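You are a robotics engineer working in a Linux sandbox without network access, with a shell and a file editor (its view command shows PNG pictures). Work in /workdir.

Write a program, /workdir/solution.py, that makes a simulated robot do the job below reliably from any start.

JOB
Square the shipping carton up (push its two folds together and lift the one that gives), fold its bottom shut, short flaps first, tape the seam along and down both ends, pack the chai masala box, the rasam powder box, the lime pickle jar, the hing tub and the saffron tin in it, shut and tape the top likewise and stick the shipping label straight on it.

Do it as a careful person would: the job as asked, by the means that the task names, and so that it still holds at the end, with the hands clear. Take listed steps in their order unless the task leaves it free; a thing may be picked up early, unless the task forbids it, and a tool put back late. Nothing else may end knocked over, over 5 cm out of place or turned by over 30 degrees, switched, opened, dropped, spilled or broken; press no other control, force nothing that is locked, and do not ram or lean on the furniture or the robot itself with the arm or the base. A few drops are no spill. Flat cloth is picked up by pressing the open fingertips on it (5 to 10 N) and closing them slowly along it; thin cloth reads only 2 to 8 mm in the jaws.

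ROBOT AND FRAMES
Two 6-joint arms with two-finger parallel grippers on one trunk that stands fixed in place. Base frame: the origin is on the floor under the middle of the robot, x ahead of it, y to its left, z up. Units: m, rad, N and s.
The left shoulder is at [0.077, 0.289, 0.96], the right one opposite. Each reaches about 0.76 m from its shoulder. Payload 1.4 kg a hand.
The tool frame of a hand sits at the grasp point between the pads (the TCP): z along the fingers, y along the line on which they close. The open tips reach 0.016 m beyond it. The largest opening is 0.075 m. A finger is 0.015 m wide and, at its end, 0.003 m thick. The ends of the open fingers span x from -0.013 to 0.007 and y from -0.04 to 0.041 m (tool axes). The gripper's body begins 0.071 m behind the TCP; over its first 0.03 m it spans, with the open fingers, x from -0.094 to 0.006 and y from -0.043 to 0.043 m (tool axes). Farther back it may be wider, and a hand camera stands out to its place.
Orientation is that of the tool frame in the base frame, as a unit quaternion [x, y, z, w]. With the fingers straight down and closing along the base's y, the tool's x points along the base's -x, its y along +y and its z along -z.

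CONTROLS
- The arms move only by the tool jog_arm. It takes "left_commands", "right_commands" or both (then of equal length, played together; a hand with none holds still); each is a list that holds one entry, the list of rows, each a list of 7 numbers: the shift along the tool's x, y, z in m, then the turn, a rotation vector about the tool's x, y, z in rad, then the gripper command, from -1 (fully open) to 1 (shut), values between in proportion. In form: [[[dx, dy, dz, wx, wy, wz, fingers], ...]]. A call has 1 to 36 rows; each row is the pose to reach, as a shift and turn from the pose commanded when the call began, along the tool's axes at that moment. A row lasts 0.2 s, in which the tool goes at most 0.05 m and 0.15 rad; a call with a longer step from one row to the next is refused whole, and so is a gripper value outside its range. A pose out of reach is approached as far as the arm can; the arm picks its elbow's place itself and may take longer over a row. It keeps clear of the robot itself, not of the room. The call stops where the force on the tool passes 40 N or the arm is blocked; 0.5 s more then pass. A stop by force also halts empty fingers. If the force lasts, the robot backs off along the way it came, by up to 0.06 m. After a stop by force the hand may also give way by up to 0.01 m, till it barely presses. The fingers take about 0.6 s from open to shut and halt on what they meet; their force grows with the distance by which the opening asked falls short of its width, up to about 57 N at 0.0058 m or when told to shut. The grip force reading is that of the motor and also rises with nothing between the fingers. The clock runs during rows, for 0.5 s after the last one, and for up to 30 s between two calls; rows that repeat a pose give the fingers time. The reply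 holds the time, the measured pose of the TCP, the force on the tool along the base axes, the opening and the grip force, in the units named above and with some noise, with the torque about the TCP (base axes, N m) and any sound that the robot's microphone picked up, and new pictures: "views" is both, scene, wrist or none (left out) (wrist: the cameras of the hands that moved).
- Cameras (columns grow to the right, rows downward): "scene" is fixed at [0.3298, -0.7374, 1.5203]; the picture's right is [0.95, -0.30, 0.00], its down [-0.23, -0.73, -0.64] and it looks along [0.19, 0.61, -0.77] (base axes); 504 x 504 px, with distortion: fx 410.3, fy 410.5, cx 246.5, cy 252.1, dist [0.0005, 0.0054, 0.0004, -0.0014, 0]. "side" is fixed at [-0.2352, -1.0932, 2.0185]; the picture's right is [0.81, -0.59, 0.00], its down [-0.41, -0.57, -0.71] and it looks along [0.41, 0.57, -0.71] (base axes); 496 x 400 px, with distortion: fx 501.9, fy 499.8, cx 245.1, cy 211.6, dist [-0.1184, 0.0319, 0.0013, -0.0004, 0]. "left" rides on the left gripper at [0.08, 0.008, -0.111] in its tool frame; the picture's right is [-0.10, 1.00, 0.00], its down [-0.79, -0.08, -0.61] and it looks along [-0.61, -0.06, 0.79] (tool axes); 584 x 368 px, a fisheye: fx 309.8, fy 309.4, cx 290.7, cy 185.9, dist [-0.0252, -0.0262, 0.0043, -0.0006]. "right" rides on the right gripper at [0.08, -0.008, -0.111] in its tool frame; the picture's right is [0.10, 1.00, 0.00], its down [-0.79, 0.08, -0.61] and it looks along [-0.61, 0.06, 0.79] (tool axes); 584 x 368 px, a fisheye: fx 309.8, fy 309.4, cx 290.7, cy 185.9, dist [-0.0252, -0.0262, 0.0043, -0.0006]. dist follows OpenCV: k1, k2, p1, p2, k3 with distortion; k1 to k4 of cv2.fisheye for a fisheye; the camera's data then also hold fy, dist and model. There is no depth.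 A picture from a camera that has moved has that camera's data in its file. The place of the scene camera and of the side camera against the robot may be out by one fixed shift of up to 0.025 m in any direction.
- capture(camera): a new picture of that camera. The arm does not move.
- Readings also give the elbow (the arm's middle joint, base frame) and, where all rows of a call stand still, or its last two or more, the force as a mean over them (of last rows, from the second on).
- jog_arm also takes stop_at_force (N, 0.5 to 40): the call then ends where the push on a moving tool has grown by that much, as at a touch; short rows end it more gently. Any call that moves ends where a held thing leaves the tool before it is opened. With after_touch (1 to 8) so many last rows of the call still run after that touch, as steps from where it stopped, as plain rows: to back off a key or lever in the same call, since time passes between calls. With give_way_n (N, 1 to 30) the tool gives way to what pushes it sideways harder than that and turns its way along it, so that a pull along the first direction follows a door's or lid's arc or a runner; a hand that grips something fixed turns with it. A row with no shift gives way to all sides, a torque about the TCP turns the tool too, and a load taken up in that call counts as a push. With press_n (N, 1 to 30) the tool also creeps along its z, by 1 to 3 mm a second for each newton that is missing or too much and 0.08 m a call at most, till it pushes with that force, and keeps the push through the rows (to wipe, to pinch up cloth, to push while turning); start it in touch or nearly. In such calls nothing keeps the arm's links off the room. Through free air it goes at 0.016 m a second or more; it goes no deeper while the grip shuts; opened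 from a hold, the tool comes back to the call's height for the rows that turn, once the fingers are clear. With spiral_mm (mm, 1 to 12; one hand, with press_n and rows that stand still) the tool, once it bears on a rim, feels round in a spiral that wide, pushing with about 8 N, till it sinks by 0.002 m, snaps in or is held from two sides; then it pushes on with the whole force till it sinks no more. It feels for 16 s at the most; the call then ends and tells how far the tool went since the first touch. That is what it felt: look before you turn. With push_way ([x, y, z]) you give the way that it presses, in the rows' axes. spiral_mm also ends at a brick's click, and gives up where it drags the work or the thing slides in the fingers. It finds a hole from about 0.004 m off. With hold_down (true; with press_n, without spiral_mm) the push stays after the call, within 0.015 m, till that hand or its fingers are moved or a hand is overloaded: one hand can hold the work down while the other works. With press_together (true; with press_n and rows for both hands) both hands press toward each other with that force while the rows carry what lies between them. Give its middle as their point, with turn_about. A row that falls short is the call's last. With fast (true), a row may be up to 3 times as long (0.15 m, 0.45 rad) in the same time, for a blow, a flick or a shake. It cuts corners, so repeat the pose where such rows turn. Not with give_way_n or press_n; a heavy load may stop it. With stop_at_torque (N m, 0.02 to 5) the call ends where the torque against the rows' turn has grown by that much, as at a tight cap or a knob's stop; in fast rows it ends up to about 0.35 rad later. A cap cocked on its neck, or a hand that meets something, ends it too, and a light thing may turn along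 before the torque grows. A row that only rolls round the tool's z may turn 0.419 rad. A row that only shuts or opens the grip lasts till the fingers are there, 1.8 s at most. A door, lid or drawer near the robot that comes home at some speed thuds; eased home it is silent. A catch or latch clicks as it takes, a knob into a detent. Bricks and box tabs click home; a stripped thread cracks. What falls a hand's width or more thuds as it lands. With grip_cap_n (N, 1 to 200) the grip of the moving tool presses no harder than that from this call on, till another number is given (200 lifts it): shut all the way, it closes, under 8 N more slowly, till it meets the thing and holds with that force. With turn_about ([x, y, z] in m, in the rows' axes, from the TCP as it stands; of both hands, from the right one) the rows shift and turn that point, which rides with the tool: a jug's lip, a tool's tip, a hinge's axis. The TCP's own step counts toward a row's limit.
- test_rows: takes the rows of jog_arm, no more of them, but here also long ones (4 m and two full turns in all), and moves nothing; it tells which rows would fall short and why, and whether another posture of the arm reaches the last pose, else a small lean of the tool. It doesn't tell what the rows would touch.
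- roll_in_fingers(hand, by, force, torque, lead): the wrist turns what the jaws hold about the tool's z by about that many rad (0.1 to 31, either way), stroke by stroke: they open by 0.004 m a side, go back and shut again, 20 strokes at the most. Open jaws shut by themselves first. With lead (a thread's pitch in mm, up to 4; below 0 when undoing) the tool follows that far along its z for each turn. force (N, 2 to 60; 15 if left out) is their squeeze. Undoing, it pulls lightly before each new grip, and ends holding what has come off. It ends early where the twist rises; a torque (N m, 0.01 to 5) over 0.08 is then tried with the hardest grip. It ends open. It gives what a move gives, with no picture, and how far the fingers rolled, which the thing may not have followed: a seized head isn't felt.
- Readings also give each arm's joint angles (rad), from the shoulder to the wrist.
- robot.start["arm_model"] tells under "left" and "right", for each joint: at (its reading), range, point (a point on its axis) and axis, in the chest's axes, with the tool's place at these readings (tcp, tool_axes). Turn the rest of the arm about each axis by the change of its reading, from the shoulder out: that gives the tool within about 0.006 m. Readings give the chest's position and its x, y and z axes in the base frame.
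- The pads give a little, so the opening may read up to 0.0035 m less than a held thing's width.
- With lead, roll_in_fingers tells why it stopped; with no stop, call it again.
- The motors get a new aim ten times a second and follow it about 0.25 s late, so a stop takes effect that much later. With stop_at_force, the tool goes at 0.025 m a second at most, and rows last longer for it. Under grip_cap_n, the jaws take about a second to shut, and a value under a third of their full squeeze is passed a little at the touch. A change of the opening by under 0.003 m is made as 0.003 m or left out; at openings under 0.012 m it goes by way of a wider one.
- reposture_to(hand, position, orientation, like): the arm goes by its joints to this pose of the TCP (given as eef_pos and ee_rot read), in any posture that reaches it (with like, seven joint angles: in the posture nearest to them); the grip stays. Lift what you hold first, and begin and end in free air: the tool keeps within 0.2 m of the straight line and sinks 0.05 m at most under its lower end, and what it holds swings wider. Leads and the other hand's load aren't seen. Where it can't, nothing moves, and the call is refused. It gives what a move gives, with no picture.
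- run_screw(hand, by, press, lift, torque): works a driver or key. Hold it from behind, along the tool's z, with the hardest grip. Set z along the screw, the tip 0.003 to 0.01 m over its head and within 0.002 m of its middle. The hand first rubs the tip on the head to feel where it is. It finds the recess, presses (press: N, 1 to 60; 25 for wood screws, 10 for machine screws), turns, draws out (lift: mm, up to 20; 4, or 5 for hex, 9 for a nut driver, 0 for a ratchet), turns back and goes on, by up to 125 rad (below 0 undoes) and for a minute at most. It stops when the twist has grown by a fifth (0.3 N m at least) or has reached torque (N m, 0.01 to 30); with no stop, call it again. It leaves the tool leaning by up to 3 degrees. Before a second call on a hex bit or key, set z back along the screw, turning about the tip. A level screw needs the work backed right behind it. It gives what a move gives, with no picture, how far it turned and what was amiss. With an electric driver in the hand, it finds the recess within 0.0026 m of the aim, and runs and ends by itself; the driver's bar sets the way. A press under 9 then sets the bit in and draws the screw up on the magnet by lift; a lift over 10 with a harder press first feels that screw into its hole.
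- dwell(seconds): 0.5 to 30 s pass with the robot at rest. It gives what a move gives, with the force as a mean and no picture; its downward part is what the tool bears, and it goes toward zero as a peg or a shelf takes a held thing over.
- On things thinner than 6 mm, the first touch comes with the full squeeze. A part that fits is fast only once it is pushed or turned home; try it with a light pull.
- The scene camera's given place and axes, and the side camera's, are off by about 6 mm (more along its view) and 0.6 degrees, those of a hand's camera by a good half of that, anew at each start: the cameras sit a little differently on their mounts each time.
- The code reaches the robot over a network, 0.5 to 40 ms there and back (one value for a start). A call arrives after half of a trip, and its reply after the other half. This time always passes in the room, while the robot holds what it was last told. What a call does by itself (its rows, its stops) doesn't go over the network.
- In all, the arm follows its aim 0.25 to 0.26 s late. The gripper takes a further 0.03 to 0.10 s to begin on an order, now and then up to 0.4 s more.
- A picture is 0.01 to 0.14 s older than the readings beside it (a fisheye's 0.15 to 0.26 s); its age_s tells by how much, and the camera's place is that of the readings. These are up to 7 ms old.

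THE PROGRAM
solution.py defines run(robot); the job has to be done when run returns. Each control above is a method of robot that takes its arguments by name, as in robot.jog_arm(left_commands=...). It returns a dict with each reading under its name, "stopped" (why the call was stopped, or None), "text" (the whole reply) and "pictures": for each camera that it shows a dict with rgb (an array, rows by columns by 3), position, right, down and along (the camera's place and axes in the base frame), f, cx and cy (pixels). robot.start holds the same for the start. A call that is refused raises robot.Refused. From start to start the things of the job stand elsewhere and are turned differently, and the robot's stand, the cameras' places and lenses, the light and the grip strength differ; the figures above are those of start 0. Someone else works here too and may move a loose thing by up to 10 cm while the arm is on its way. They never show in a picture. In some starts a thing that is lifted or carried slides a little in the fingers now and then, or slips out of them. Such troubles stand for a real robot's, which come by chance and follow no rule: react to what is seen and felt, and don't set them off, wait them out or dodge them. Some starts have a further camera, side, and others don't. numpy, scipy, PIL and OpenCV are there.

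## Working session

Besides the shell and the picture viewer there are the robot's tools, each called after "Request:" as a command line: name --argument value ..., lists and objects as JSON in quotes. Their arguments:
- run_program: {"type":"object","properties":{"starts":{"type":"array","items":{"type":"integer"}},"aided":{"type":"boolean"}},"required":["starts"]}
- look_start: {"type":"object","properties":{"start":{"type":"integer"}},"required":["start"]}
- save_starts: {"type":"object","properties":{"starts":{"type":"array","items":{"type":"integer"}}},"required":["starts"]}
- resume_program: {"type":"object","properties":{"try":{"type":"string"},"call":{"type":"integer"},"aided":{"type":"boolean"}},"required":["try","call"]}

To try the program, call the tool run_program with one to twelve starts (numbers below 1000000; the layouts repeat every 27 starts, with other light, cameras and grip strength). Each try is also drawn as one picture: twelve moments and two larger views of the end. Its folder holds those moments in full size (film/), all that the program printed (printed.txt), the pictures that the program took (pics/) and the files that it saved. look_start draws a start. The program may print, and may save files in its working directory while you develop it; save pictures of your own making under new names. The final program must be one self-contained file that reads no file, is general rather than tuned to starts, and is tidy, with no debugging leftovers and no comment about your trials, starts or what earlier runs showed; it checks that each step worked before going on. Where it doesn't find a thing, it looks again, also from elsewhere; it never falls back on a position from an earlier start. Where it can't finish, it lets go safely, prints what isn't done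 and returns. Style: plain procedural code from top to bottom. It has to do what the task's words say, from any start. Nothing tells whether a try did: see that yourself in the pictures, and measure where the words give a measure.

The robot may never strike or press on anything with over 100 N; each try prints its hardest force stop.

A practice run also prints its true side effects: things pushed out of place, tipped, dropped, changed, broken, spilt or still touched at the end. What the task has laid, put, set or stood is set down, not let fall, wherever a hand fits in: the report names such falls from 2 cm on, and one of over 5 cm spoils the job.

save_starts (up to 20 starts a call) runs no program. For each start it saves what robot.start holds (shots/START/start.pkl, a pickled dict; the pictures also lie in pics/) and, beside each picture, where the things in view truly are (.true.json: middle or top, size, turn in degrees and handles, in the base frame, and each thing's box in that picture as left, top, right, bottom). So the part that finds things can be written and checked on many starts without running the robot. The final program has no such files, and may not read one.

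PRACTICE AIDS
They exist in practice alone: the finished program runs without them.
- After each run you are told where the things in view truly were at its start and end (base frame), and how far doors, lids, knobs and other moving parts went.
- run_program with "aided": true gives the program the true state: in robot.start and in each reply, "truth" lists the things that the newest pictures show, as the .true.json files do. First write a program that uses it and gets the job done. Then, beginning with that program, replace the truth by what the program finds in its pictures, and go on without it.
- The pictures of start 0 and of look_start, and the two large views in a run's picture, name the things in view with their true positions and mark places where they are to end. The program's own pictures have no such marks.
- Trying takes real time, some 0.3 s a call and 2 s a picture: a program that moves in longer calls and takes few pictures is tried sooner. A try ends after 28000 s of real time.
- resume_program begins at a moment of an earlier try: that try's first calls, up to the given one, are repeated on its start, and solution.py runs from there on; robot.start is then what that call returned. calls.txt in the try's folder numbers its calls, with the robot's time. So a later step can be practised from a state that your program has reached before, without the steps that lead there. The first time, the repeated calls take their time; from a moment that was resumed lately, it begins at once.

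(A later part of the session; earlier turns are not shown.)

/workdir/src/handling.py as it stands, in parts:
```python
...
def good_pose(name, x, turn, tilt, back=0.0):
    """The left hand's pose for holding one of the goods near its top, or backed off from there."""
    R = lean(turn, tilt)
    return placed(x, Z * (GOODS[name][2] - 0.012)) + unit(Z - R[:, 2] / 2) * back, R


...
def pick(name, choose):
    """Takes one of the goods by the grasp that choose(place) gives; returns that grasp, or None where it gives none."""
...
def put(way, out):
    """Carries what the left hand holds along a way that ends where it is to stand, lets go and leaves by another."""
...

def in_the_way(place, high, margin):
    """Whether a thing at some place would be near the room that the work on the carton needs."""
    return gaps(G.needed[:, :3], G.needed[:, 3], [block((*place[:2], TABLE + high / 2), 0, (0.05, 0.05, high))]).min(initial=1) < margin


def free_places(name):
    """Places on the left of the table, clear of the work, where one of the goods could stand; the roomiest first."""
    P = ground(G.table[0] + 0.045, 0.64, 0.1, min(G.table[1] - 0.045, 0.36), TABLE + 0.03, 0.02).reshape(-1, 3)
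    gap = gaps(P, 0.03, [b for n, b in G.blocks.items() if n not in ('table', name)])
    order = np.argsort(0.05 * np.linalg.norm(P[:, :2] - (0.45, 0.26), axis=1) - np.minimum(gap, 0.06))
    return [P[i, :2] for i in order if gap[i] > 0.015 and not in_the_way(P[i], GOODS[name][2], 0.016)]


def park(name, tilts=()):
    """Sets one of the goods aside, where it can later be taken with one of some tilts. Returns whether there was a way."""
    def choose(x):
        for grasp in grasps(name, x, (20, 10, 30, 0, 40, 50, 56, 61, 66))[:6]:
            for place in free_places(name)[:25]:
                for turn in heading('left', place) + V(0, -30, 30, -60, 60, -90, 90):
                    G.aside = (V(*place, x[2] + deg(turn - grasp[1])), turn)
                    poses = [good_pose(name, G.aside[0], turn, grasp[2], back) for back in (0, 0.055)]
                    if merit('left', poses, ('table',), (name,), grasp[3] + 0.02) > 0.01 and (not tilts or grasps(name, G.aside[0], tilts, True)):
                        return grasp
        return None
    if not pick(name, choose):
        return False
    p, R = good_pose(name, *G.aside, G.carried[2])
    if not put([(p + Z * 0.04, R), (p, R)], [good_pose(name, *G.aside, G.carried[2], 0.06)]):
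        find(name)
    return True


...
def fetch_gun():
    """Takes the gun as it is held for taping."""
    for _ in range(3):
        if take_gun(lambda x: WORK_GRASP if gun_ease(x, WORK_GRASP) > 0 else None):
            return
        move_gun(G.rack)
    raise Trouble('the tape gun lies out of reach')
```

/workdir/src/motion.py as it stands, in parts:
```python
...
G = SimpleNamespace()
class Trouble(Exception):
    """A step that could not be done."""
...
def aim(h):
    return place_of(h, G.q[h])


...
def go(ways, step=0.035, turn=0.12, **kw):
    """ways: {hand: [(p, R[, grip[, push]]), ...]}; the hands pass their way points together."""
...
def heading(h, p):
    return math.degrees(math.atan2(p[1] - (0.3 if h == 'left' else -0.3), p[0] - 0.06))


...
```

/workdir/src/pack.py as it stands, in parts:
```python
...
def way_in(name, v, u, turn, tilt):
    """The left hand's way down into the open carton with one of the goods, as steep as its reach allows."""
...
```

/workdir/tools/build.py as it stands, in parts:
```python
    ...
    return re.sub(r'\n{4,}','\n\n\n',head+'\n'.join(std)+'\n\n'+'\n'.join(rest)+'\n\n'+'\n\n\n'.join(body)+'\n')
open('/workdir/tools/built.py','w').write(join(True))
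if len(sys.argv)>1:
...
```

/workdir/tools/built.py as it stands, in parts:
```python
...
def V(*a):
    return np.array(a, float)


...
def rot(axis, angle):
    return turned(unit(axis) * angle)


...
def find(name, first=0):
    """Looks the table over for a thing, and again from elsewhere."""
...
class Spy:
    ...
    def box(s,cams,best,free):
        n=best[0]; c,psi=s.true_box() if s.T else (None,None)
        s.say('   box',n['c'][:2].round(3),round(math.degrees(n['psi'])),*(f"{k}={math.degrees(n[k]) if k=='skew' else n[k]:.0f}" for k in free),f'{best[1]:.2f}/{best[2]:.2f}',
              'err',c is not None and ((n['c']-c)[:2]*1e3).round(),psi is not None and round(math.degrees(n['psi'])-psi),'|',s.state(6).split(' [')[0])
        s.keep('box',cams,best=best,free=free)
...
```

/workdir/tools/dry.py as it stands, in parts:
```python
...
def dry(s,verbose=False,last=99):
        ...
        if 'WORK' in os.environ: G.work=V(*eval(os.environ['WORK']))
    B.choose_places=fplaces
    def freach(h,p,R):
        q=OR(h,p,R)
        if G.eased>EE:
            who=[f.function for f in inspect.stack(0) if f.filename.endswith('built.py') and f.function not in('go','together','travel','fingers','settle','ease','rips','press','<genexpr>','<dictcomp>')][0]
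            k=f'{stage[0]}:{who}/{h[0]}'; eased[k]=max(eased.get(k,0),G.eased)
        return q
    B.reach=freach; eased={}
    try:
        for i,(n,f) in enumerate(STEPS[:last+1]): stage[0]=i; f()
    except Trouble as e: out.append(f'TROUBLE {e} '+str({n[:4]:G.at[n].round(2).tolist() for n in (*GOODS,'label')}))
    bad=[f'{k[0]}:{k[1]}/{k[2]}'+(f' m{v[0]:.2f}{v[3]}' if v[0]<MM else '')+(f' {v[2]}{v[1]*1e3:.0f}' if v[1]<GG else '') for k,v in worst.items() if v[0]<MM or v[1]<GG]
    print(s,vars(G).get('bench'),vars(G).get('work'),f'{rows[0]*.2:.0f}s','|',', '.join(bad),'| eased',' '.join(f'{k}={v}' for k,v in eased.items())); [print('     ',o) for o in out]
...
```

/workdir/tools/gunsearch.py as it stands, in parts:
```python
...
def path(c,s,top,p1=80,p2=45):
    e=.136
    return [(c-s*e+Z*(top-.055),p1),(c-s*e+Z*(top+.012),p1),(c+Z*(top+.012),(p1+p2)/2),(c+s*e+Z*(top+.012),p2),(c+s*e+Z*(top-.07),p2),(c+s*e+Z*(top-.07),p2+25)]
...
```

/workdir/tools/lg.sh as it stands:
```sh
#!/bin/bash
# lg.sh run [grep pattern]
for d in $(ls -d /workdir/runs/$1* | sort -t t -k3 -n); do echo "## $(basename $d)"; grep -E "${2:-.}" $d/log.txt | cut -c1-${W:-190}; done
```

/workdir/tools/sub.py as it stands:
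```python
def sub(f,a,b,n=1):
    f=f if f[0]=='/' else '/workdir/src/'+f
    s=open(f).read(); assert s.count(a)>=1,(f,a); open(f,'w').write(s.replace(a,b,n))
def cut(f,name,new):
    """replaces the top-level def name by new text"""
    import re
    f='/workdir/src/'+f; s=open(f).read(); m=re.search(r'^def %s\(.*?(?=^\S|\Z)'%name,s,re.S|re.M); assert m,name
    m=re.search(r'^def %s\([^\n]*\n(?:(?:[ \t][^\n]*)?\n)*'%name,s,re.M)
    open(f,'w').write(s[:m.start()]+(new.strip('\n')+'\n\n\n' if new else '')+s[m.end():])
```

```bash
cd /workdir; python3 - <<'E'
import sys; sys.path.insert(0,'/workdir/tools')
from sub import *
sub('handling.py','''def in_the_way(''','''def bring(name, choose, ways):
    """Takes one of the goods and puts it down by ways(), anew if it slips; returns whether there was a grasp for that."""
    for _ in range(4):
        if not pick(name, choose):
            return False
        try:
            if put(*ways()):
                return True
        except Slipped:
            G.carried = None
            p, R = aim('left')
            go({'left': [(p + Z * 0.03, R, 0.0)]}, grip_cap_n=200)
        find(name)
    raise Trouble(f'the {name} keeps slipping')


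def in_the_way(''')
sub('handling.py','''    if not pick(name, choose):
        return False
    p, R = good_pose(name, *G.aside, G.carried[2])
    if not put([(p + Z * 0.04, R), (p, R)], [good_pose(name, *G.aside, G.carried[2], 0.06)]):
        find(name)
    return True
''','''    return bring(name, choose, lambda: way_down(*G.aside))


def way_down(x, turn):
    """The left hand's ways for standing what it holds on the table, and for leaving it."""
    name, _, tilt, _ = G.carried
    p, R = good_pose(name, x, turn, tilt)
    return [(p + Z * 0.04, R), (p, R)], [good_pose(name, x, turn, tilt, 0.06)]


def set_aside():
    if G.carried:
        place = free_places(G.carried[0])[0]
        put(*way_down(V(*place, 0), heading('left', place)))
''')
sub('pack.py','''    for _ in range(3):
        if not pick(name, choose):
            return False
        way = way_in(name, v, tilts[G.carried[2]], G.turn_in, G.carried[2])
        if put(way, way[-2::-1]):
            return True
        find(name)
    raise Trouble(f'the {name} keeps slipping')
''','''
    def ways():
        way = way_in(name, v, tilts[G.carried[2]], G.turn_in, G.carried[2])
        return way, way[-2::-1]
    return bring(name, choose, ways)
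''')
sub('/workdir/tools/dry.py',"    B.reach=freach;","    B.roller_at=lambda box:(aim('right')[0]+aim('right')[1]@G.point['right']-box[0])@rot(Z,box[1])\n    B.reach=freach;")
E
python3 tools/build.py; time python3 tools/dry.py 5 0 1 2>&1 | cut -c1-600
```

```text
5 [ 0.47 -0.2 ] [ 0.44 -0.14] 716s |  | eased 3:fold_short/r=5 5:flip/r=4
         clear 0.029041430962550404 0.04069046568438946
0 [ 0.47 -0.22] [ 0.443 -0.14 ] 716s | 6:pick/l wall2 | eased 3:fold_short/r=5 5:flip/r=4
         clear 0.03280167361086851 0.07434152815195867
1 [ 0.47 -0.26] [ 0.44 -0.14] 738s |  | eased 1:bend_open/r=6 3:fold_short/r=5 5:flip/r=4
         clear 0.027197446327257815 0.02018439906202224
real	0m33.694s
user	0m32.807s
sys	0m0.205s
```

```bash
cd /workdir; for r in 079 080 081 082; do for d in runs/${r}_*; do echo $d $(stat -c '%y' $d/solution.py | cut -c12-19) $(stat -c '%y' $d/film.png | cut -c12-19) $(tail -1 $d/calls.txt) pics $(ls $d/pics | grep -c png) $(grep ckpt $d/log.txt 2>/dev/null| awk '{print $8}' | tr '\n' ' '); done; done; nproc; uptime
```

```text
runs/079_start0 11:36:05 00:00:00 18 51.5 s jog_arm pics 33
runs/079_start1 11:35:13 00:00:00 18 50.5 s jog_arm pics 33
runs/079_start10 11:35:21 00:00:00 18 50.8 s jog_arm pics 33
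runs/079_start11 11:36:09 00:00:00 18 50.8 s jog_arm pics 33
runs/079_start12 11:34:33 00:00:00 18 50.2 s jog_arm pics 33
runs/079_start2 11:36:09 00:00:00 18 50.1 s jog_arm pics 33
runs/079_start3 11:36:08 00:00:00 18 51.0 s jog_arm pics 33
runs/079_start4 11:35:16 00:00:00 18 50.9 s jog_arm pics 33
runs/079_start6 11:34:32 00:00:00 18 51.1 s jog_arm pics 33
runs/079_start7 11:34:35 00:00:00 18 50.4 s jog_arm pics 33
runs/079_start8 11:34:33 00:00:00 18 49.8 s jog_arm pics 33
runs/079_start9 11:35:18 00:00:00 18 51.3 s jog_arm pics 33
runs/080_start0 12:03:47 00:00:00 102 181.8 s capture pics 81
runs/080_start5 12:03:47 00:00:00 146 228.5 s capture pics 125
runs/081_start1 12:24:27 00:00:00 188 349.6 s capture pics 121 12:27:22 12:28:44 12:29:25
runs/081_start10 12:24:28 00:00:00 279 426.2 s capture pics 114 12:27:16
runs/081_start12 12:24:26 00:00:00 186 346.3 s capture pics 123 12:26:22 12:28:38 12:29:20
runs/081_start23 12:24:28 00:00:00 263 467.1 s jog_arm pics 195 12:27:21 12:28:40 12:29:22 12:33:25
runs/082_start1 12:47:28 00:00:00 195 353.1 s capture pics 78 12:50:18 12:51:58 12:52:37
runs/082_start12 12:47:28 00:00:00 211 399.5 s jog_arm pics 79 12:49:22 12:51:27 12:51:59 12:54:42
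runs/082_start5 12:47:28 00:00:00 183 348.7 s capture pics 77 12:49:19 12:51:02 12:51:33
2
 14:53:17 up  8:45,  0 users,  load average: 0.38, 0.13, 0.04
```

```bash
cd /workdir; python3 tools/build.py "last=10,watch=(3,5,7)"
```

```text
(no output)
```

Request:
run_program --starts '[0,1,10,12]' --aided true

```text
start 0: the program ran to its end; ended at 79 s after 48 calls; force stops 0; side effects: none; picture: runs/094_start0/film.png
truly, at the start (base frame, m): chai masala box middle [0.561, 0.283, 0.777], turned 122.0 degrees; shipping carton inside top [0.483, -0.155, 0.828], turned -90.0 degrees; rasam powder box middle [0.375, 0.162, 0.777], turned 132.0 degrees; lime pickle jar middle [0.527, 0.02, 0.775], turned 150.0 degrees; hing tub middle [0.449, 0.174, 0.771], turned 6.0 degrees; saffron tin middle [0.573, 0.16, 0.758], turned -131.0 degrees; shipping label middle [0.653, 0.09, 0.815], turned -90.0 degrees; shipping carton left bottom flap middle [0.438, -0.12, 0.749], turned to 0.0 degrees (shut 90.0, open 0.0); shipping carton front bottom flap middle [0.434, -0.155, 0.742], turned to 0.0 degrees (shut 90.0, open 0.0); shipping carton left wall middle [0.528, -0.12, 0.749], turned to 2.0 degrees (shut 90.0, open 0.0); shipping carton back bottom flap middle [0.434, -0.325, 0.752], turned to 0.0 degrees (shut 90.0, open 0.0); shipping carton right bottom flap middle [0.438, -0.36, 0.745], turned to -0.0 degrees (shut 90.0, open 0.0); label feeder middle [0.679, 0.09, 0.777], turned -90.0 degrees; shipping carton left top flap middle [0.618, -0.12, 0.749], turned to 0.0 degrees (shut 90.0, open 0.0); shipping carton back wall middle [0.528, -0.325, 0.752], turned to 178.0 degrees (shut 90.0, open 0.0); shipping carton front top flap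 middle [0.622, -0.155, 0.742], turned to 0.0 degrees (shut 90.0, open 0.0)
truly, at the end (base frame, m): shipping carton middle [0.528, -0.155, 0.742], turned -90.0 degrees; chai masala box middle [0.561, 0.283, 0.777], turned 122.0 degrees; shipping carton inside top [0.483, -0.155, 0.828], turned -90.0 degrees; rasam powder box middle [0.375, 0.162, 0.777], turned 132.0 degrees; lime pickle jar middle [0.517, 0.101, 0.775], turned 140.0 degrees; hing tub middle [0.449, 0.174, 0.771], turned 6.0 degrees; saffron tin middle [0.573, 0.16, 0.758], turned -131.0 degrees; shipping label middle [0.653, 0.09, 0.815], turned -90.0 degrees; red tape gun middle [0.438, -0.608, 0.769], turned 30.0 degrees; shipping carton left wall middle [0.528, -0.12, 0.749], turned to 2.0 degrees (shut 90.0, open 0.0); label feeder middle [0.679, 0.09, 0.777], turned -90.0 degrees; shipping carton left bottom flap middle [0.438, -0.12, 0.749], turned to 0.0 degrees (shut 90.0, open 0.0); shipping carton left top flap middle [0.618, -0.12, 0.749], turned to 0.0 degrees (shut 90.0, open 0.0); shipping carton front bottom flap middle [0.434, -0.155, 0.742], turned to 0.0 degrees (shut 90.0, open 0.0); shipping carton front top flap middle [0.622, -0.155, 0.742], turned to 0.0 degrees (shut 90.0, open 0.0); shipping carton right bottom flap middle [0.438, -0.36, 0.745], turned to -0.0 degrees (shut 90.0, open 0.0)
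truly, parts that move: shipping carton left bottom flap turns from 90 (shut) to 0 (open) degrees: 0 at the start, 0 to 0 on the way, 0 at the end; shipping carton front bottom flap turns from 90 (shut) to 0 (open) degrees: 0 at the start, 0 to 0 on the way, 0 at the end; shipping carton left wall turns from 90 (shut) to 0 (open) degrees: 2 at the start, 2 to 2 on the way, 2 at the end; shipping carton back bottom flap turns from 90 (shut) to 0 (open) degrees: 0 at the start, 0 to 0 on the way, 0 at the end; shipping carton right bottom flap turns from 90 (shut) to 0 (open) degrees: -0 at the start, -0 to -0 on the way, -0 at the end; shipping carton left top flap turns from 90 (shut) to 0 (open) degrees: 0 at the start, 0 to 0 on the way, 0 at the end; shipping carton back wall turns from 90 (shut) to 0 (open) degrees: 178 at the start, 178 to 178 on the way, 178 at the end; shipping carton front top flap turns from 90 (shut) to 0 (open) degrees: 0 at the start, 0 to 0 on the way, 0 at the end

start 1: the program ran to its end; ended at 634 s after 380 calls; force stops 0; side effects: none; picture: runs/094_start1/film.png
truly, at the start (base frame, m): chai masala box middle [0.359, -0.049, 0.777], turned -123.0 degrees; shipping carton inside top [0.501, -0.173, 0.828], turned -92.0 degrees; rasam powder box middle [0.432, 0.228, 0.777], turned 178.0 degrees; lime pickle jar middle [0.512, 0.034, 0.775], turned 79.0 degrees; hing tub middle [0.434, 0.069, 0.771], turned 72.0 degrees; saffron tin middle [0.459, 0.151, 0.758], turned -93.0 degrees; shipping label middle [0.598, 0.054, 0.815], turned -99.0 degrees; shipping carton left bottom flap middle [0.457, -0.137, 0.749], turned to 0.0 degrees (shut 90.0, open 0.0); shipping carton front bottom flap middle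 [0.452, -0.172, 0.742], turned to 0.0 degrees (shut 90.0, open 0.0); shipping carton back bottom flap middle [0.446, -0.342, 0.752], turned to 0.0 degrees (shut 90.0, open 0.0); shipping carton left wall middle [0.547, -0.14, 0.749], turned to 2.0 degrees (shut 90.0, open 0.0); shipping carton right bottom flap middle [0.449, -0.377, 0.745], turned to -0.0 degrees (shut 90.0, open 0.0); shipping carton back wall middle [0.54, -0.345, 0.752], turned to 178.0 degrees (shut 90.0, open 0.0); label feeder middle [0.623, 0.05, 0.777], turned -99.0 degrees; shipping carton right wall middle [0.539, -0.38, 0.745], turned to 2.0 degrees (shut 90.0, open 0.0); shipping carton left top flap middle [0.637, -0.143, 0.749], turned to 0.0 degrees (shut 90.0, open 0.0)
truly, at the end (base frame, m): shipping carton middle [0.526, -0.143, 0.792], turned -93.0 degrees; chai masala box middle [0.333, 0.303, 0.777], turned -92.0 degrees; rasam powder box middle [0.432, 0.228, 0.777], turned 178.0 degrees; lime pickle jar middle [0.535, 0.307, 0.775], turned 79.0 degrees; hing tub middle [0.34, 0.136, 0.771], turned 70.0 degrees; saffron tin middle [0.459, 0.151, 0.758], turned -93.0 degrees; shipping label middle [0.598, 0.054, 0.815], turned -99.0 degrees; shipping carton right top flap middle [0.432, -0.26, 0.882], turned to 0.2 degrees (shut 90.0, open 0.0); shipping carton back top flap middle [0.353, -0.134, 0.886], turned to 0.1 degrees (shut 90.0, open 0.0); shipping carton left top flap middle [0.447, -0.018, 0.882], turned to 1.4 degrees (shut 90.0, open 0.0); label feeder middle [0.623, 0.05, 0.777], turned -99.0 degrees; shipping carton left wall middle [0.447, -0.017, 0.792], turned to 89.2 degrees (shut 90.0, open 0.0); shipping carton right wall middle [0.432, -0.26, 0.792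], turned to 89.2 degrees (shut 90.0, open 0.0); shipping carton back wall middle [0.353, -0.134, 0.792], turned to 90.8 degrees (shut 90.0, open 0.0); shipping carton right bottom flap middle [0.434, -0.217, 0.746], turned to 89.8 degrees (shut 90.0, open 0.0); shipping carton left bottom flap middle [0.445, -0.06, 0.746], turned to 89.8 degrees (shut 90.0, open 0.0)
truly, parts that move: shipping carton left bottom flap turns from 90 (shut) to 0 (open) degrees: 0 at the start, 0 to 104.4 on the way, 89.8 at the end; shipping carton front bottom flap turns from 90 (shut) to 0 (open) degrees: 0 at the start, -1.5 to 90.3 on the way, 90 at the end; shipping carton back bottom flap turns from 90 (shut) to 0 (open) degrees: 0 at the start, -26.6 to 90.3 on the way, 90 at the end; shipping carton left wall turns from 90 (shut) to 0 (open) degrees: 2 at the start, 2 to 135 on the way, 89.2 at the end; shipping carton right bottom flap turns from 90 (shut) to 0 (open) degrees: -0 at the start, -0 to 99.1 on the way, 89.8 at the end; shipping carton back wall turns from 90 (shut) to 0 (open) degrees: 178 at the start, 45 to 178 on the way, 90.8 at the end; shipping carton right wall turns from 90 (shut) to 0 (open) degrees: 2 at the start, 2 to 135 on the way, 89.2 at the end; shipping carton left top flap turns from 90 (shut) to 0 (open) degrees: 0 at the start, -0.1 to 4.5 on the way, 1.4 at the end

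start 10: the program ran to its end; ended at 435 s after 287 calls; force stops 2, the hardest at 40 N; side effects: none; picture: runs/094_start10/film.png
truly, at the start (base frame, m): shipping carton middle [0.461, -0.184, 0.742], turned -97.0 degrees; chai masala box middle [0.31, -0.04, 0.777], turned -100.0 degrees; shipping carton inside top [0.417, -0.179, 0.828], turned -97.0 degrees; rasam powder box middle [0.37, 0.296, 0.777], turned 147.0 degrees; lime pickle jar middle [0.373, 0.054, 0.775], turned -50.0 degrees; hing tub middle [0.345, 0.139, 0.771], turned 12.0 degrees; saffron tin middle [0.602, 0.187, 0.758], turned 177.0 degrees; shipping label middle [0.525, 0.056, 0.815], turned -78.0 degrees; shipping carton left bottom flap middle [0.377, -0.138, 0.749], turned to 0.0 degrees (shut 90.0, open 0.0); shipping carton front bottom flap middle [0.368, -0.172, 0.742], turned to 0.0 degrees (shut 90.0, open 0.0); shipping carton left wall middle [0.466, -0.15, 0.749], turned to 2.0 degrees (shut 90.0, open 0.0); shipping carton back bottom flap middle [0.346, -0.341, 0.752], turned to 0.0 degrees (shut 90.0, open 0.0); label feeder middle [0.55, 0.062, 0.777], turned -78.0 degrees; shipping carton right bottom flap middle [0.346, -0.376, 0.745], turned to -0.0 degrees (shut 90.0, open 0.0); shipping carton back wall middle [0.439, -0.353, 0.752], turned to 178.0 degrees (shut 90.0, open 0.0); shipping carton left top flap middle [0.555, -0.161, 0.749], turned to 0.0 degrees (shut 90.0, open 0.0)
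truly, at the end (base frame, m): shipping carton middle [0.421, -0.235, 0.742], turned -87.0 degrees; chai masala box middle [0.493, 0.265, 0.777], turned -96.0 degrees; shipping carton inside top [0.376, -0.237, 0.828], turned -87.0 degrees; rasam powder box middle [0.37, 0.296, 0.777], turned 147.0 degrees; lime pickle jar middle [0.609, 0.3, 0.775], turned -5.0 degrees; hing tub middle [0.345, 0.139, 0.771], turned 12.0 degrees; saffron tin middle [0.602, 0.187, 0.758], turned 177.0 degrees; shipping label middle [0.525, 0.056, 0.815], turned -78.0 degrees; shipping carton back bottom flap middle [0.337, -0.409, 0.751], turned to 0.3 degrees (shut 90.0, open 0.0); shipping carton front bottom flap middle [0.327, -0.24, 0.742], turned to 0.1 degrees (shut 90.0, open 0.0); shipping carton right bottom flap middle [0.342, -0.444, 0.745], turned to 0.1 degrees (shut 90.0, open 0.0); shipping carton left bottom flap middle [0.329, -0.204, 0.749], turned to 0.2 degrees (shut 90.0, open 0.0); shipping carton back wall middle [0.43, -0.404, 0.752], turned to 178.0 degrees (shut 90.0, open 0.0); shipping carton right wall middle [0.432, -0.439, 0.745], turned to 2.0 degrees (shut 90.0, open 0.0); shipping carton left wall middle [0.419, -0.199, 0.749], turned to 2.0 degrees (shut 90.0, open 0.0); label feeder middle [0.55, 0.062, 0.777], turned -78.0 degrees
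truly, parts that move: shipping carton left bottom flap turns from 90 (shut) to 0 (open) degrees: 0 at the start, -0.1 to 0.2 on the way, 0.2 at the end; shipping carton front bottom flap turns from 90 (shut) to 0 (open) degrees: 0 at the start, 0 to 0.2 on the way, 0.1 at the end; shipping carton left wall turns from 90 (shut) to 0 (open) degrees: 2 at the start, 2 to 74.9 on the way, 2 at the end; shipping carton back bottom flap turns from 90 (shut) to 0 (open) degrees: 0 at the start, -0.1 to 0.4 on the way, 0.3 at the end; shipping carton right bottom flap turns from 90 (shut) to 0 (open) degrees: -0 at the start, -0 to 0.1 on the way, 0.1 at the end; shipping carton back wall turns from 90 (shut) to 0 (open) degrees: 178 at the start, 105.1 to 178 on the way, 178 at the end; shipping carton left top flap turns from 90 (shut) to 0 (open) degrees: 0 at the start, 0 to 1.1 on the way, 0.3 at the end; shipping carton right wall turns from 90 (shut) to 0 (open) degrees: 2 at the start, 2 to 74.9 on the way, 2 at the end

start 12: the program ran to its end; ended at 580 s after 318 calls; force stops 0; side effects: none; picture: runs/094_start12/film.png
truly, at the start (base frame, m): shipping carton middle [0.428, -0.069, 0.742], turned -5.0 degrees; chai masala box middle [0.397, 0.291, 0.777], turned -160.0 degrees; shipping carton inside top [0.424, -0.114, 0.828], turned -5.0 degrees; rasam powder box middle [0.491, 0.314, 0.777], turned -160.0 degrees; lime pickle jar middle [0.429, 0.172, 0.775], turned 31.0 degrees; hing tub middle [0.342, 0.116, 0.771], turned 124.0 degrees; saffron tin middle [0.598, 0.316, 0.758], turned 6.0 degrees; shipping label middle [0.655, 0.145, 0.815], turned -75.0 degrees; shipping carton left wall middle [0.393, -0.066,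 0.749], turned to 2.0 degrees (shut 90.0, open 0.0); shipping carton left bottom flap middle [0.385, -0.156, 0.749], turned to 0.0 degrees (shut 90.0, open 0.0); shipping carton left top flap middle [0.401, 0.023, 0.749], turned to 0.0 degrees (shut 90.0, open 0.0); shipping carton front bottom flap middle [0.42, -0.163, 0.742], turned to 0.0 degrees (shut 90.0, open 0.0); shipping carton front top flap middle [0.437, 0.024, 0.742], turned to 0.0 degrees (shut 90.0, open 0.0); shipping carton back wall middle [0.598, -0.085, 0.752], turned to 178.0 degrees (shut 90.0, open 0.0); shipping carton back bottom flap middle [0.589, -0.178, 0.752], turned to 0.0 degrees (shut 90.0, open 0.0); shipping carton back top flap middle [0.606, 0.009, 0.752], turned to 0.0 degrees (shut 90.0, open 0.0)
truly, at the end (base frame, m): shipping carton middle [0.539, -0.146, 0.792], turned -90.0 degrees; chai masala box middle [0.397, 0.291, 0.777], turned -160.0 degrees; shipping carton inside top [0.452, -0.146, 0.748], turned -90.0 degrees; rasam powder box middle [0.491, 0.314, 0.777], turned -160.0 degrees; lime pickle jar middle [0.434, 0.11, 0.775], turned 29.0 degrees; hing tub middle [0.427, -0.229, 0.778], turned 25.0 degrees; shipping label middle [0.655, 0.145, 0.815], turned -75.0 degrees; shipping carton left top flap middle [0.452, -0.026, 0.882], turned to 1.4 degrees (shut 90.0, open 0.0); shipping carton left wall middle [0.452, -0.025, 0.792], turned to 89.3 degrees (shut 90.0, open 0.0); shipping carton left bottom flap middle [0.453, -0.068, 0.745], turned to 89.7 degrees (shut 90.0, open 0.0); label feeder middle [0.68, 0.152, 0.777], turned -75.0 degrees; shipping carton right top flap middle [0.452, -0.269, 0.882], turned to -1.3 degrees (shut 90.0, open 0.0);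 shipping carton back top flap middle [0.365, -0.147, 0.886], turned to 0.1 degrees (shut 90.0, open 0.0); shipping carton back wall middle [0.365, -0.147, 0.792], turned to 90.7 degrees (shut 90.0, open 0.0); shipping carton right wall middle [0.452, -0.268, 0.792], turned to 89.3 degrees (shut 90.0, open 0.0); shipping carton back bottom flap middle [0.408, -0.147, 0.742], turned to 90.0 degrees (shut 90.0, open 0.0)
truly, parts that move: shipping carton left wall turns from 90 (shut) to 0 (open) degrees: 2 at the start, 2 to 135 on the way, 89.3 at the end; shipping carton left bottom flap turns from 90 (shut) to 0 (open) degrees: 0 at the start, -0.1 to 102.7 on the way, 89.7 at the end; shipping carton left top flap turns from 90 (shut) to 0 (open) degrees: 0 at the start, -0.1 to 5.4 on the way, 1.4 at the end; shipping carton front bottom flap turns from 90 (shut) to 0 (open) degrees: 0 at the start, -1.5 to 90.2 on the way, 90 at the end; shipping carton front top flap turns from 90 (shut) to 0 (open) degrees: 0 at the start, -0.2 to 1.4 on the way, 0.3 at the end; shipping carton back wall turns from 90 (shut) to 0 (open) degrees: 178 at the start, 45 to 178 on the way, 90.7 at the end; shipping carton back bottom flap turns from 90 (shut) to 0 (open) degrees: 0 at the start, -26.5 to 90.3 on the way, 90 at the end; shipping carton back top flap turns from 90 (shut) to 0 (open) degrees: 0 at the start, -0.2 to 2.7 on the way, 0.1 at the end
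```

```bash
cd /workdir; tools/lg.sh 094 'TROUBLE|CRASH|== ckpt|stopped|leant|thud|route' | cut -c1-170
```

```text
## 094_start0
[48 79s] CRASH Traceback (most recent call last):
## 094_start1
[81 121s] == ckpt 1 call 81 14:57:27 cpu 8
[135 204s] == ckpt 2 call 135 14:59:26 cpu 10
[145 228s] == ckpt 3 call 145 14:59:50 cpu 11
[203 349s] == ckpt 4 call 203 15:02:11 cpu 14
[280 492s] == ckpt 5 call 280 15:06:21 cpu 16
[298 533s] == ckpt 6 call 298 15:07:09 cpu 17
[380 634s] TROUBLE the saffron tin could not be picked up
## 094_start10
[110 159s] == ckpt 1 call 110 14:58:32 cpu 10
[177 262s]    >> stopped in row 3 (left hand): the force on the tool passed its limit at 40 N (the readings are from after the stop); the commanded [2.4, -2.8, 0.9] [4.3,
[227 345s]    >> stopped in row 16 (left hand): the force on the tool passed its limit at 40 N (the readings are from after the stop); the commande [-0.1, 2.3, -0.1] [0.7
[287 433s] TROUBLE the carton would not open
## 094_start12
[41 72s] == ckpt 1 call 41 14:56:22 cpu 7
[109 180s] == ckpt 2 call 109 14:59:01 cpu 10
[119 204s] == ckpt 3 call 119 14:59:29 cpu 11
[177 324s] == ckpt 4 call 177 15:01:48 cpu 14
[250 462s] == ckpt 5 call 250 15:05:38 cpu 16
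[268 502s] == ckpt 6 call 268 15:06:31 cpu 18
[318 580s] CRASH Traceback (most recent call last):
```

```bash
cd /workdir; cat tools/lg.sh; tail -22 runs/094_start0/log.txt | cut -c1-170; echo; sed -n '/== 6/,$p' runs/094_start12/log.txt | cut -c1-170; echo;  sed -n '/== 6/,$p' runs/094_start1/log.txt | cut -c1-170
```

```text
#!/bin/bash
# lg.sh run [grep pattern]
for d in $(ls -d /workdir/runs/$1* | sort -t t -k3 -n); do echo "## $(basename $d)"; grep -E "${2:-.}" $d/log.txt | cut -c1-${W:-190}; done
                                                                ~~~~^^
  File "solution.py", line 2159, in prepare
    clear_away(work_zone(G.work))
    ~~~~~~~~~~^^^^^^^^^^^^^^^^^^^
  File "solution.py", line 1495, in clear_away
    if not any(park(name) for name in near + sorted(GOODS.keys() - near, key=lambda name: G.at[name][1])):
           ~~~^^^^^^^^^^^^^^^^^^^^^^^^^^^^^^^^^^^^^^^^^^^^^^^^^^^^^^^^^^^^^^^^^^^^^^^^^^^^^^^^^^^^^^^^^^^
  File "solution.py", line 1495, in <genexpr>
    if not any(park(name) for name in near + sorted(GOODS.keys() - near, key=lambda name: G.at[name][1])):
               ~~~~^^^^^^
  File "solution.py", line 1332, in park
    return bring(name, choose, lambda: way_down(*G.aside))
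  File "solution.py", line 1295, in bring
    if not pick(name, choose):
           ~~~~^^^^^^^^^^^^^^
  File "solution.py", line 1245, in pick
    seen = find_good([snap(n) for n in ('left', *G.watchers)], name, (x[0] - 0.02, x[0] + 0.02, x[1] - 0.02, x[1] + 0.02))
  File "solution.py", line 955, in find_good
    x, pure, full = match(cams, lambda x: {kind: [placed((*x, 0), body)]}, x[:2], (0.008, 0.008), 0.02)
                                                                           ~^^^^
TypeError: 'NoneType' object is not subscriptable


[268 502s] == 6 packing
[268 502s]    slot saffron tin 0.002 -70 [  0.014 -75.     49.      0.046]
[274 510s]    found saffron tin [0.5992 0.3142 0.    ] 0.97 0.67
[274 510s]      err saffron tin [ 3. -2.]  tilt 0
[279 516s]    gripped saffron tin 0.0448 0.046
[286 532s]    put saffron tin 0.0448 [ 1. -1.  1.]
[290 536s]    box [ 0.462 -0.148] 1 0.98/0.86 err [12. -3.] 1 | 
[290 536s]    slot hing tub 0.004 -89 [ 0.019 60.    49.     0.04 ]
[296 545s]    found hing tub [0.5315 0.2203 0.    ] 0.99 0.72
[296 545s]      err hing tub [ 0. -2.]  tilt 0
[301 552s]    gripped hing tub 0.0391 0.04
[308 568s]    put hing tub 0.039 [-5.  2. -2.]
[312 573s]    box [ 0.461 -0.15 ] 1 0.98/0.86 err [11. -3.] 1 | 
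[312 573s]    slot lime pickle jar -0.017 -69 [  0.025 -15.     34.      0.052]
[318 580s] CRASH Traceback (most recent call last):
  File "solution.py", line 2298, in devrun
    log('==',i,name); spy.watch=i in watch; spy.pics=i in pics; step(); ckpt(i+1)
                                                                ~~~~^^
  File "solution.py", line 2053, in pack
    while not (done := next((name for name in names if pack_one(name, v, tilts)), None)):
                       ~~~~^^^^^^^^^^^^^^^^^^^^^^^^^^^^^^^^^^^^^^^^^^^^^^^^^^^^^^^^^^^^
  File "solution.py", line 2053, in <genexpr>
    while not (done := next((name for name in names if pack_one(name, v, tilts)), None)):
                                                       ~~~~~~~~^^^^^^^^^^^^^^^^
  File "solution.py", line 2045, in pack_one
    return bring(name, choose, ways)
  File "solution.py", line 1295, in bring
    if not pick(name, choose):
           ~~~~^^^^^^^^^^^^^^
  File "solution.py", line 1245, in pick
    seen = find_good([snap(n) for n in ('left', *G.watchers)], name, (x[0] - 0.02, x[0] + 0.02, x[1] - 0.02, x[1] + 0.02))
  File "solution.py", line 955, in find_good
    x, pure, full = match(cams, lambda x: {kind: [placed((*x, 0), body)]}, x[:2], (0.008, 0.008), 0.02)
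                                                                           ~^^^^
TypeError: 'NoneType' object is not subscriptable


[298 533s] == 6 packing
[298 533s]    slot saffron tin 0.002 -74 [ 0.016 30.    49.     0.046]
[304 538s]    found saffron tin [0.4564 0.1397 0.    ] 0.98 0.3
[312 548s]    found saffron tin [0.4621 0.1444 0.    ] 0.99 0.82
[312 548s]    slot saffron tin 0.002 -74 [ 0.016 30.    49.     0.046]
[317 555s]    found saffron tin [0.4605 0.1408 0.    ] 1 0.3
[325 565s]    found saffron tin [0.4628 0.1446 0.    ] 0.99 0.79
[325 565s]    slot saffron tin 0.002 -74 [ 0.016 30.    49.     0.046]
[330 571s]    found saffron tin [0.461  0.1404 0.    ] 1 0.3
[338 581s]    found saffron tin [0.4618 0.1442 0.    ] 0.99 0.85
[338 581s]    slot saffron tin 0.002 -74 [ 0.016 30.    49.     0.046]
[344 589s]    found saffron tin [0.4553 0.1402 0.    ] 0.95 0.29
[352 599s]    found saffron tin [0.4622 0.1445 0.    ] 1 0.8
[352 599s]    slot saffron tin 0.002 -74 [ 0.016 30.    49.     0.046]
[358 606s]    found saffron tin [0.4536 0.1401 0.    ] 0.94 0.29
[366 616s]    found saffron tin [0.4616 0.1448 0.    ] 0.99 0.81
[366 616s]    slot saffron tin 0.002 -74 [ 0.016 30.    49.     0.046]
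[372 624s]    found saffron tin [0.4539 0.14   0.    ] 0.95 0.28
[380 634s]    found saffron tin [0.462  0.1445 0.    ] 1 0.82
[380 634s] TROUBLE the saffron tin could not be picked up
```

```bash
cd /workdir; grep -v "! eased" runs/094_start10/log.txt | cut -c1-190 | grep -v "err [a-z]" | tail -75
```

```text
[0 0s] == 0 clearing the table
[10 34s] calibrated [ 0.441  -0.2663 -0.1258] 0.9396 [9, 9] {'left': 35.9, 'right': 34.5}
[10 34s] frame off [-9.  2.] 0.4
[24 51s]    found gun [ 0.572  -0.5657 -0.0333] 0.96 0.88
[24 51s]    found hing tub [0.34   0.1371 0.    ] 0.99 0.78
[24 51s]    found saffron tin [0.5956 0.1845 0.    ] 0.96 0.64
[24 51s]    found lime pickle jar [0.3654 0.0534 0.    ] 0.95 0.94
[24 51s]    found chai masala box [ 0.3015 -0.0403  1.4304] 0.93 0.64
[24 51s]    found rasam powder box [0.3654 0.2942 2.5726] 0.93 0.77
[24 51s]    found label [0.5192 0.0541 0.1995] 0.8 0.69
[24 51s]    clear 0.0238 0.01059
[24 51s]    places [ 0.42 -0.28] [ 0.41 -0.15] [ 0.43   -0.65    0.4363] [ 0.28   0.356 -0.838]
[30 59s]    gun at hover [-0.    -0.001 -0.009] 0.9694 0.8798
[34 64s]    gripped gun 0.0219 51.5
[42 76s]    in the way ['chai masala box']
[48 82s]    found chai masala box [0.2992 0.0071 1.897 ] 0.83 0.42
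[56 94s]    found chai masala box [ 0.3015 -0.0405  1.367 ] 0.93 0.62
[62 100s]    found chai masala box [0.297  0.0003 2.035 ] 0.88 0.44
[70 112s]    found chai masala box [ 0.3021 -0.0397  1.3654] 0.93 0.62
[76 118s]    found chai masala box [ 0.2937 -0.0218  0.8561] 0.89 0.45
[82 123s]    found chai masala box [ 0.3038 -0.043   1.4777] 0.98 0.63
[90 134s]    found chai masala box [ 0.3021 -0.0401  1.3555] 0.93 0.61
[96 140s]    found chai masala box [ 0.3022 -0.0422  1.4239] 0.97 0.59
[101 146s]    gripped chai masala box 0.0547 0.056
[108 157s]    put chai masala box 0.0547 [ 1.  4. -0.]
[110 159s] == ckpt 1 call 110 14:58:32 cpu 10
[110 159s] == 1 squaring the carton up
[115 164s]    flat [ 0.44  -0.266] -7 0.98/0.99 err [-1.  0.] 0
[115 164s]    drag [ 0.44  -0.266 -0.128] 0.025 0 {'left': [array([-10.,  30.]), array([12., 20.])], 'right': [array([12., 10.]), array([12., 10.])]}
[122 178s]    short of [-12.  -4.  -0.] [ 5. -4.  0.]
[123 179s]    short of [-3.  0. -0.] [-2.  0.  0.]
[129 186s]    flat [ 0.42  -0.278] 1 0.98/0.99 err [-2. -0.] 0
[129 186s]    in the way ['lime pickle jar']
[135 191s]    found lime pickle jar [0.3652 0.0542 0.    ] 0.98 0.71
[140 197s]    gripped lime pickle jar 0.0513 0.052
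[147 208s]    put lime pickle jar 0.0513 [-4. -1.  1.]
[156 228s]    crack 29 0.397 0.004 0.039
[157 232s]    75 0.313 [ 3. -6.  7.] [1. 8. 0.]
[158 237s]    150 0.127 [  2. -10. -10.] [1. 5. 6.]
[166 249s]    lying [ 0.412 -0.204] [ -3. -86.] 0.99/0.99 err [-2.  3.] | leftW=4 [0.428, -0.124, 0.742] yaw -93 tilt 0
[170 249s]    flat [ 0.412 -0.207] -2 0.99/0.98 err [-2. -1.] 0
[170 249s]    drag [ 0.412 -0.207 -0.039] 0.025 0 {'left': [array([12., 40.]), array([12., 20.])], 'right': [array([12., 10.]), array([12., 10.])]}
[177 262s]    >> stopped in row 3 (left hand): the force on the tool passed its limit at 40 N (the readings are from after the stop); the commanded [2.4, -2.8, 0.9] [4.3, -3.5, -1.4]
[178 264s]    short of [ 2. -9. -0.] [ 7. -9.  0.]
[179 265s]    short of [ 2. -2. -0.] [ 1. -2.  0.]
[185 272s]    flat [ 0.421 -0.276] -2 0.98/0.98 err [-2. -1.] 0
[192 287s]    crack 31 0.395 0.005 0.048
[193 291s]    75 0.309 [-2. -4.  5.] [-5. 17.  3.]
[194 296s]    150 0.122 [-9. -6. -3.] [-2. 15. 11.]
[202 308s]    lying [ 0.406 -0.201] [ -6. -87.] 0.99/0.99 err [-1.  3.] | leftW=3 [0.426, -0.121, 0.742] yaw -96 tilt 0
[206 308s]    flat [ 0.405 -0.204] -6 0.99/0.99 err [-3. -2.] 0
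[206 308s]    drag [ 0.405 -0.204 -0.103] 0.025 0 {'left': [array([12., 40.]), array([12., 20.])], 'right': [array([12., 10.]), array([12., 10.])]}
[213 322s]    short of [-4. -9. -0.] [ 7. -9.  0.]
[214 323s]    short of [ 2. -2. -0.] [ 1. -2.  0.]
[220 330s]    flat [ 0.419 -0.274] -1 0.98/0.99 err [-3. -1.] 0
[227 345s]    >> stopped in row 16 (left hand): the force on the tool passed its limit at 40 N (the readings are from after the stop); the commande [-0.1, 2.3, -0.1] [0.7, -3.9, 1.9]
[228 347s]    crack 33 0.395 0.005 0.03
[229 351s]    75 0.301 [-5. -9.  6.] [-5. 17. -4.]
[230 357s]    150 0.121 [ -5. -10.   1.] [-6. 14.  8.]
[238 368s]    lying [ 0.403 -0.201] [ -5. -86.] 0.99/0.99 err [-1.  3.] | leftW=3 [0.421, -0.121, 0.742] yaw -95 tilt 0
[242 368s]    flat [ 0.402 -0.203] -5 0.99/0.99 err [-2. -0.] 0
[242 368s]    drag [ 0.402 -0.203 -0.079] 0.025 0 {'left': [array([12., 40.]), array([12., 20.])], 'right': [array([12., 10.]), array([12., 10.])]}
[249 382s]    short of [ -0. -13.  -0.] [ 22. -13.   0.]
[250 384s]    short of [-3. -2. -0.] [ 3. -2.  0.]
[256 390s]    flat [ 0.4   -0.197] -6 0.98/0.98 err [-2.  0.] 0
[256 390s]    drag [ 0.4   -0.197 -0.107] 0.025 0 {'left': [array([12., 40.]), array([12., 20.])], 'right': [array([12., 10.]), array([12., 10.])]}
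[263 404s]    short of [-14. -27.  -0.] [ 20. -27.   0.]
[264 405s]    short of [ 5. -2. -0.] [-1. -2.  0.]
[270 412s]    flat [ 0.417 -0.274] 0 0.98/0.99 err [-3.  0.] 0
[277 428s]    crack 35 0.238 0.038 0.024
[283 433s]    lying [ 0.414 -0.315] [  4. -88.] 0.99/0.98 err [-2.  2.] | leftW=2 [0.421, -0.235, 0.742] yaw -87 tilt 0
[287 433s]    flat [ 0.413 -0.316] 4 0.98/0.98 err [-3.  0.] 1
[287 433s] TROUBLE the carton would not open
```

```bash
cd /workdir; wc -l src/*.py; ls runs | tail -8; cat tools/sub.py; cat tools/lg.sh
```

```text
    55 src/calib.py
   129 src/carton.py
   223 src/erect.py
   153 src/fold.py
   134 src/geo.py
   243 src/handling.py
    93 src/harness.py
    85 src/job.py
   282 src/motion.py
   118 src/pack.py
    63 src/scene.py
   192 src/seal.py
   127 src/space.py
   191 src/things.py
   218 src/vision.py
  2306 total
090_start5
091_start5
092_start5
093_start5
094_start0
094_start1
094_start10
094_start12
def sub(f,a,b,n=1):
    f=f if f[0]=='/' else '/workdir/src/'+f
    s=open(f).read(); assert s.count(a)>=1,(f,a); open(f,'w').write(s.replace(a,b,n))
def cut(f,name,new):
    """replaces the top-level def name by new text"""
    import re
    f='/workdir/src/'+f; s=open(f).read(); m=re.search(r'^def %s\(.*?(?=^\S|\Z)'%name,s,re.S|re.M); assert m,name
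    m=re.search(r'^def %s\([^\n]*\n(?:(?:[ \t][^\n]*)?\n)*'%name,s,re.M)
    open(f,'w').write(s[:m.start()]+(new.strip('\n')+'\n\n\n' if new else '')+s[m.end():])
#!/bin/bash
# lg.sh run [grep pattern]
for d in $(ls -d /workdir/runs/$1* | sort -t t -k3 -n); do echo "## $(basename $d)"; grep -E "${2:-.}" $d/log.txt | cut -c1-${W:-190}; done
```

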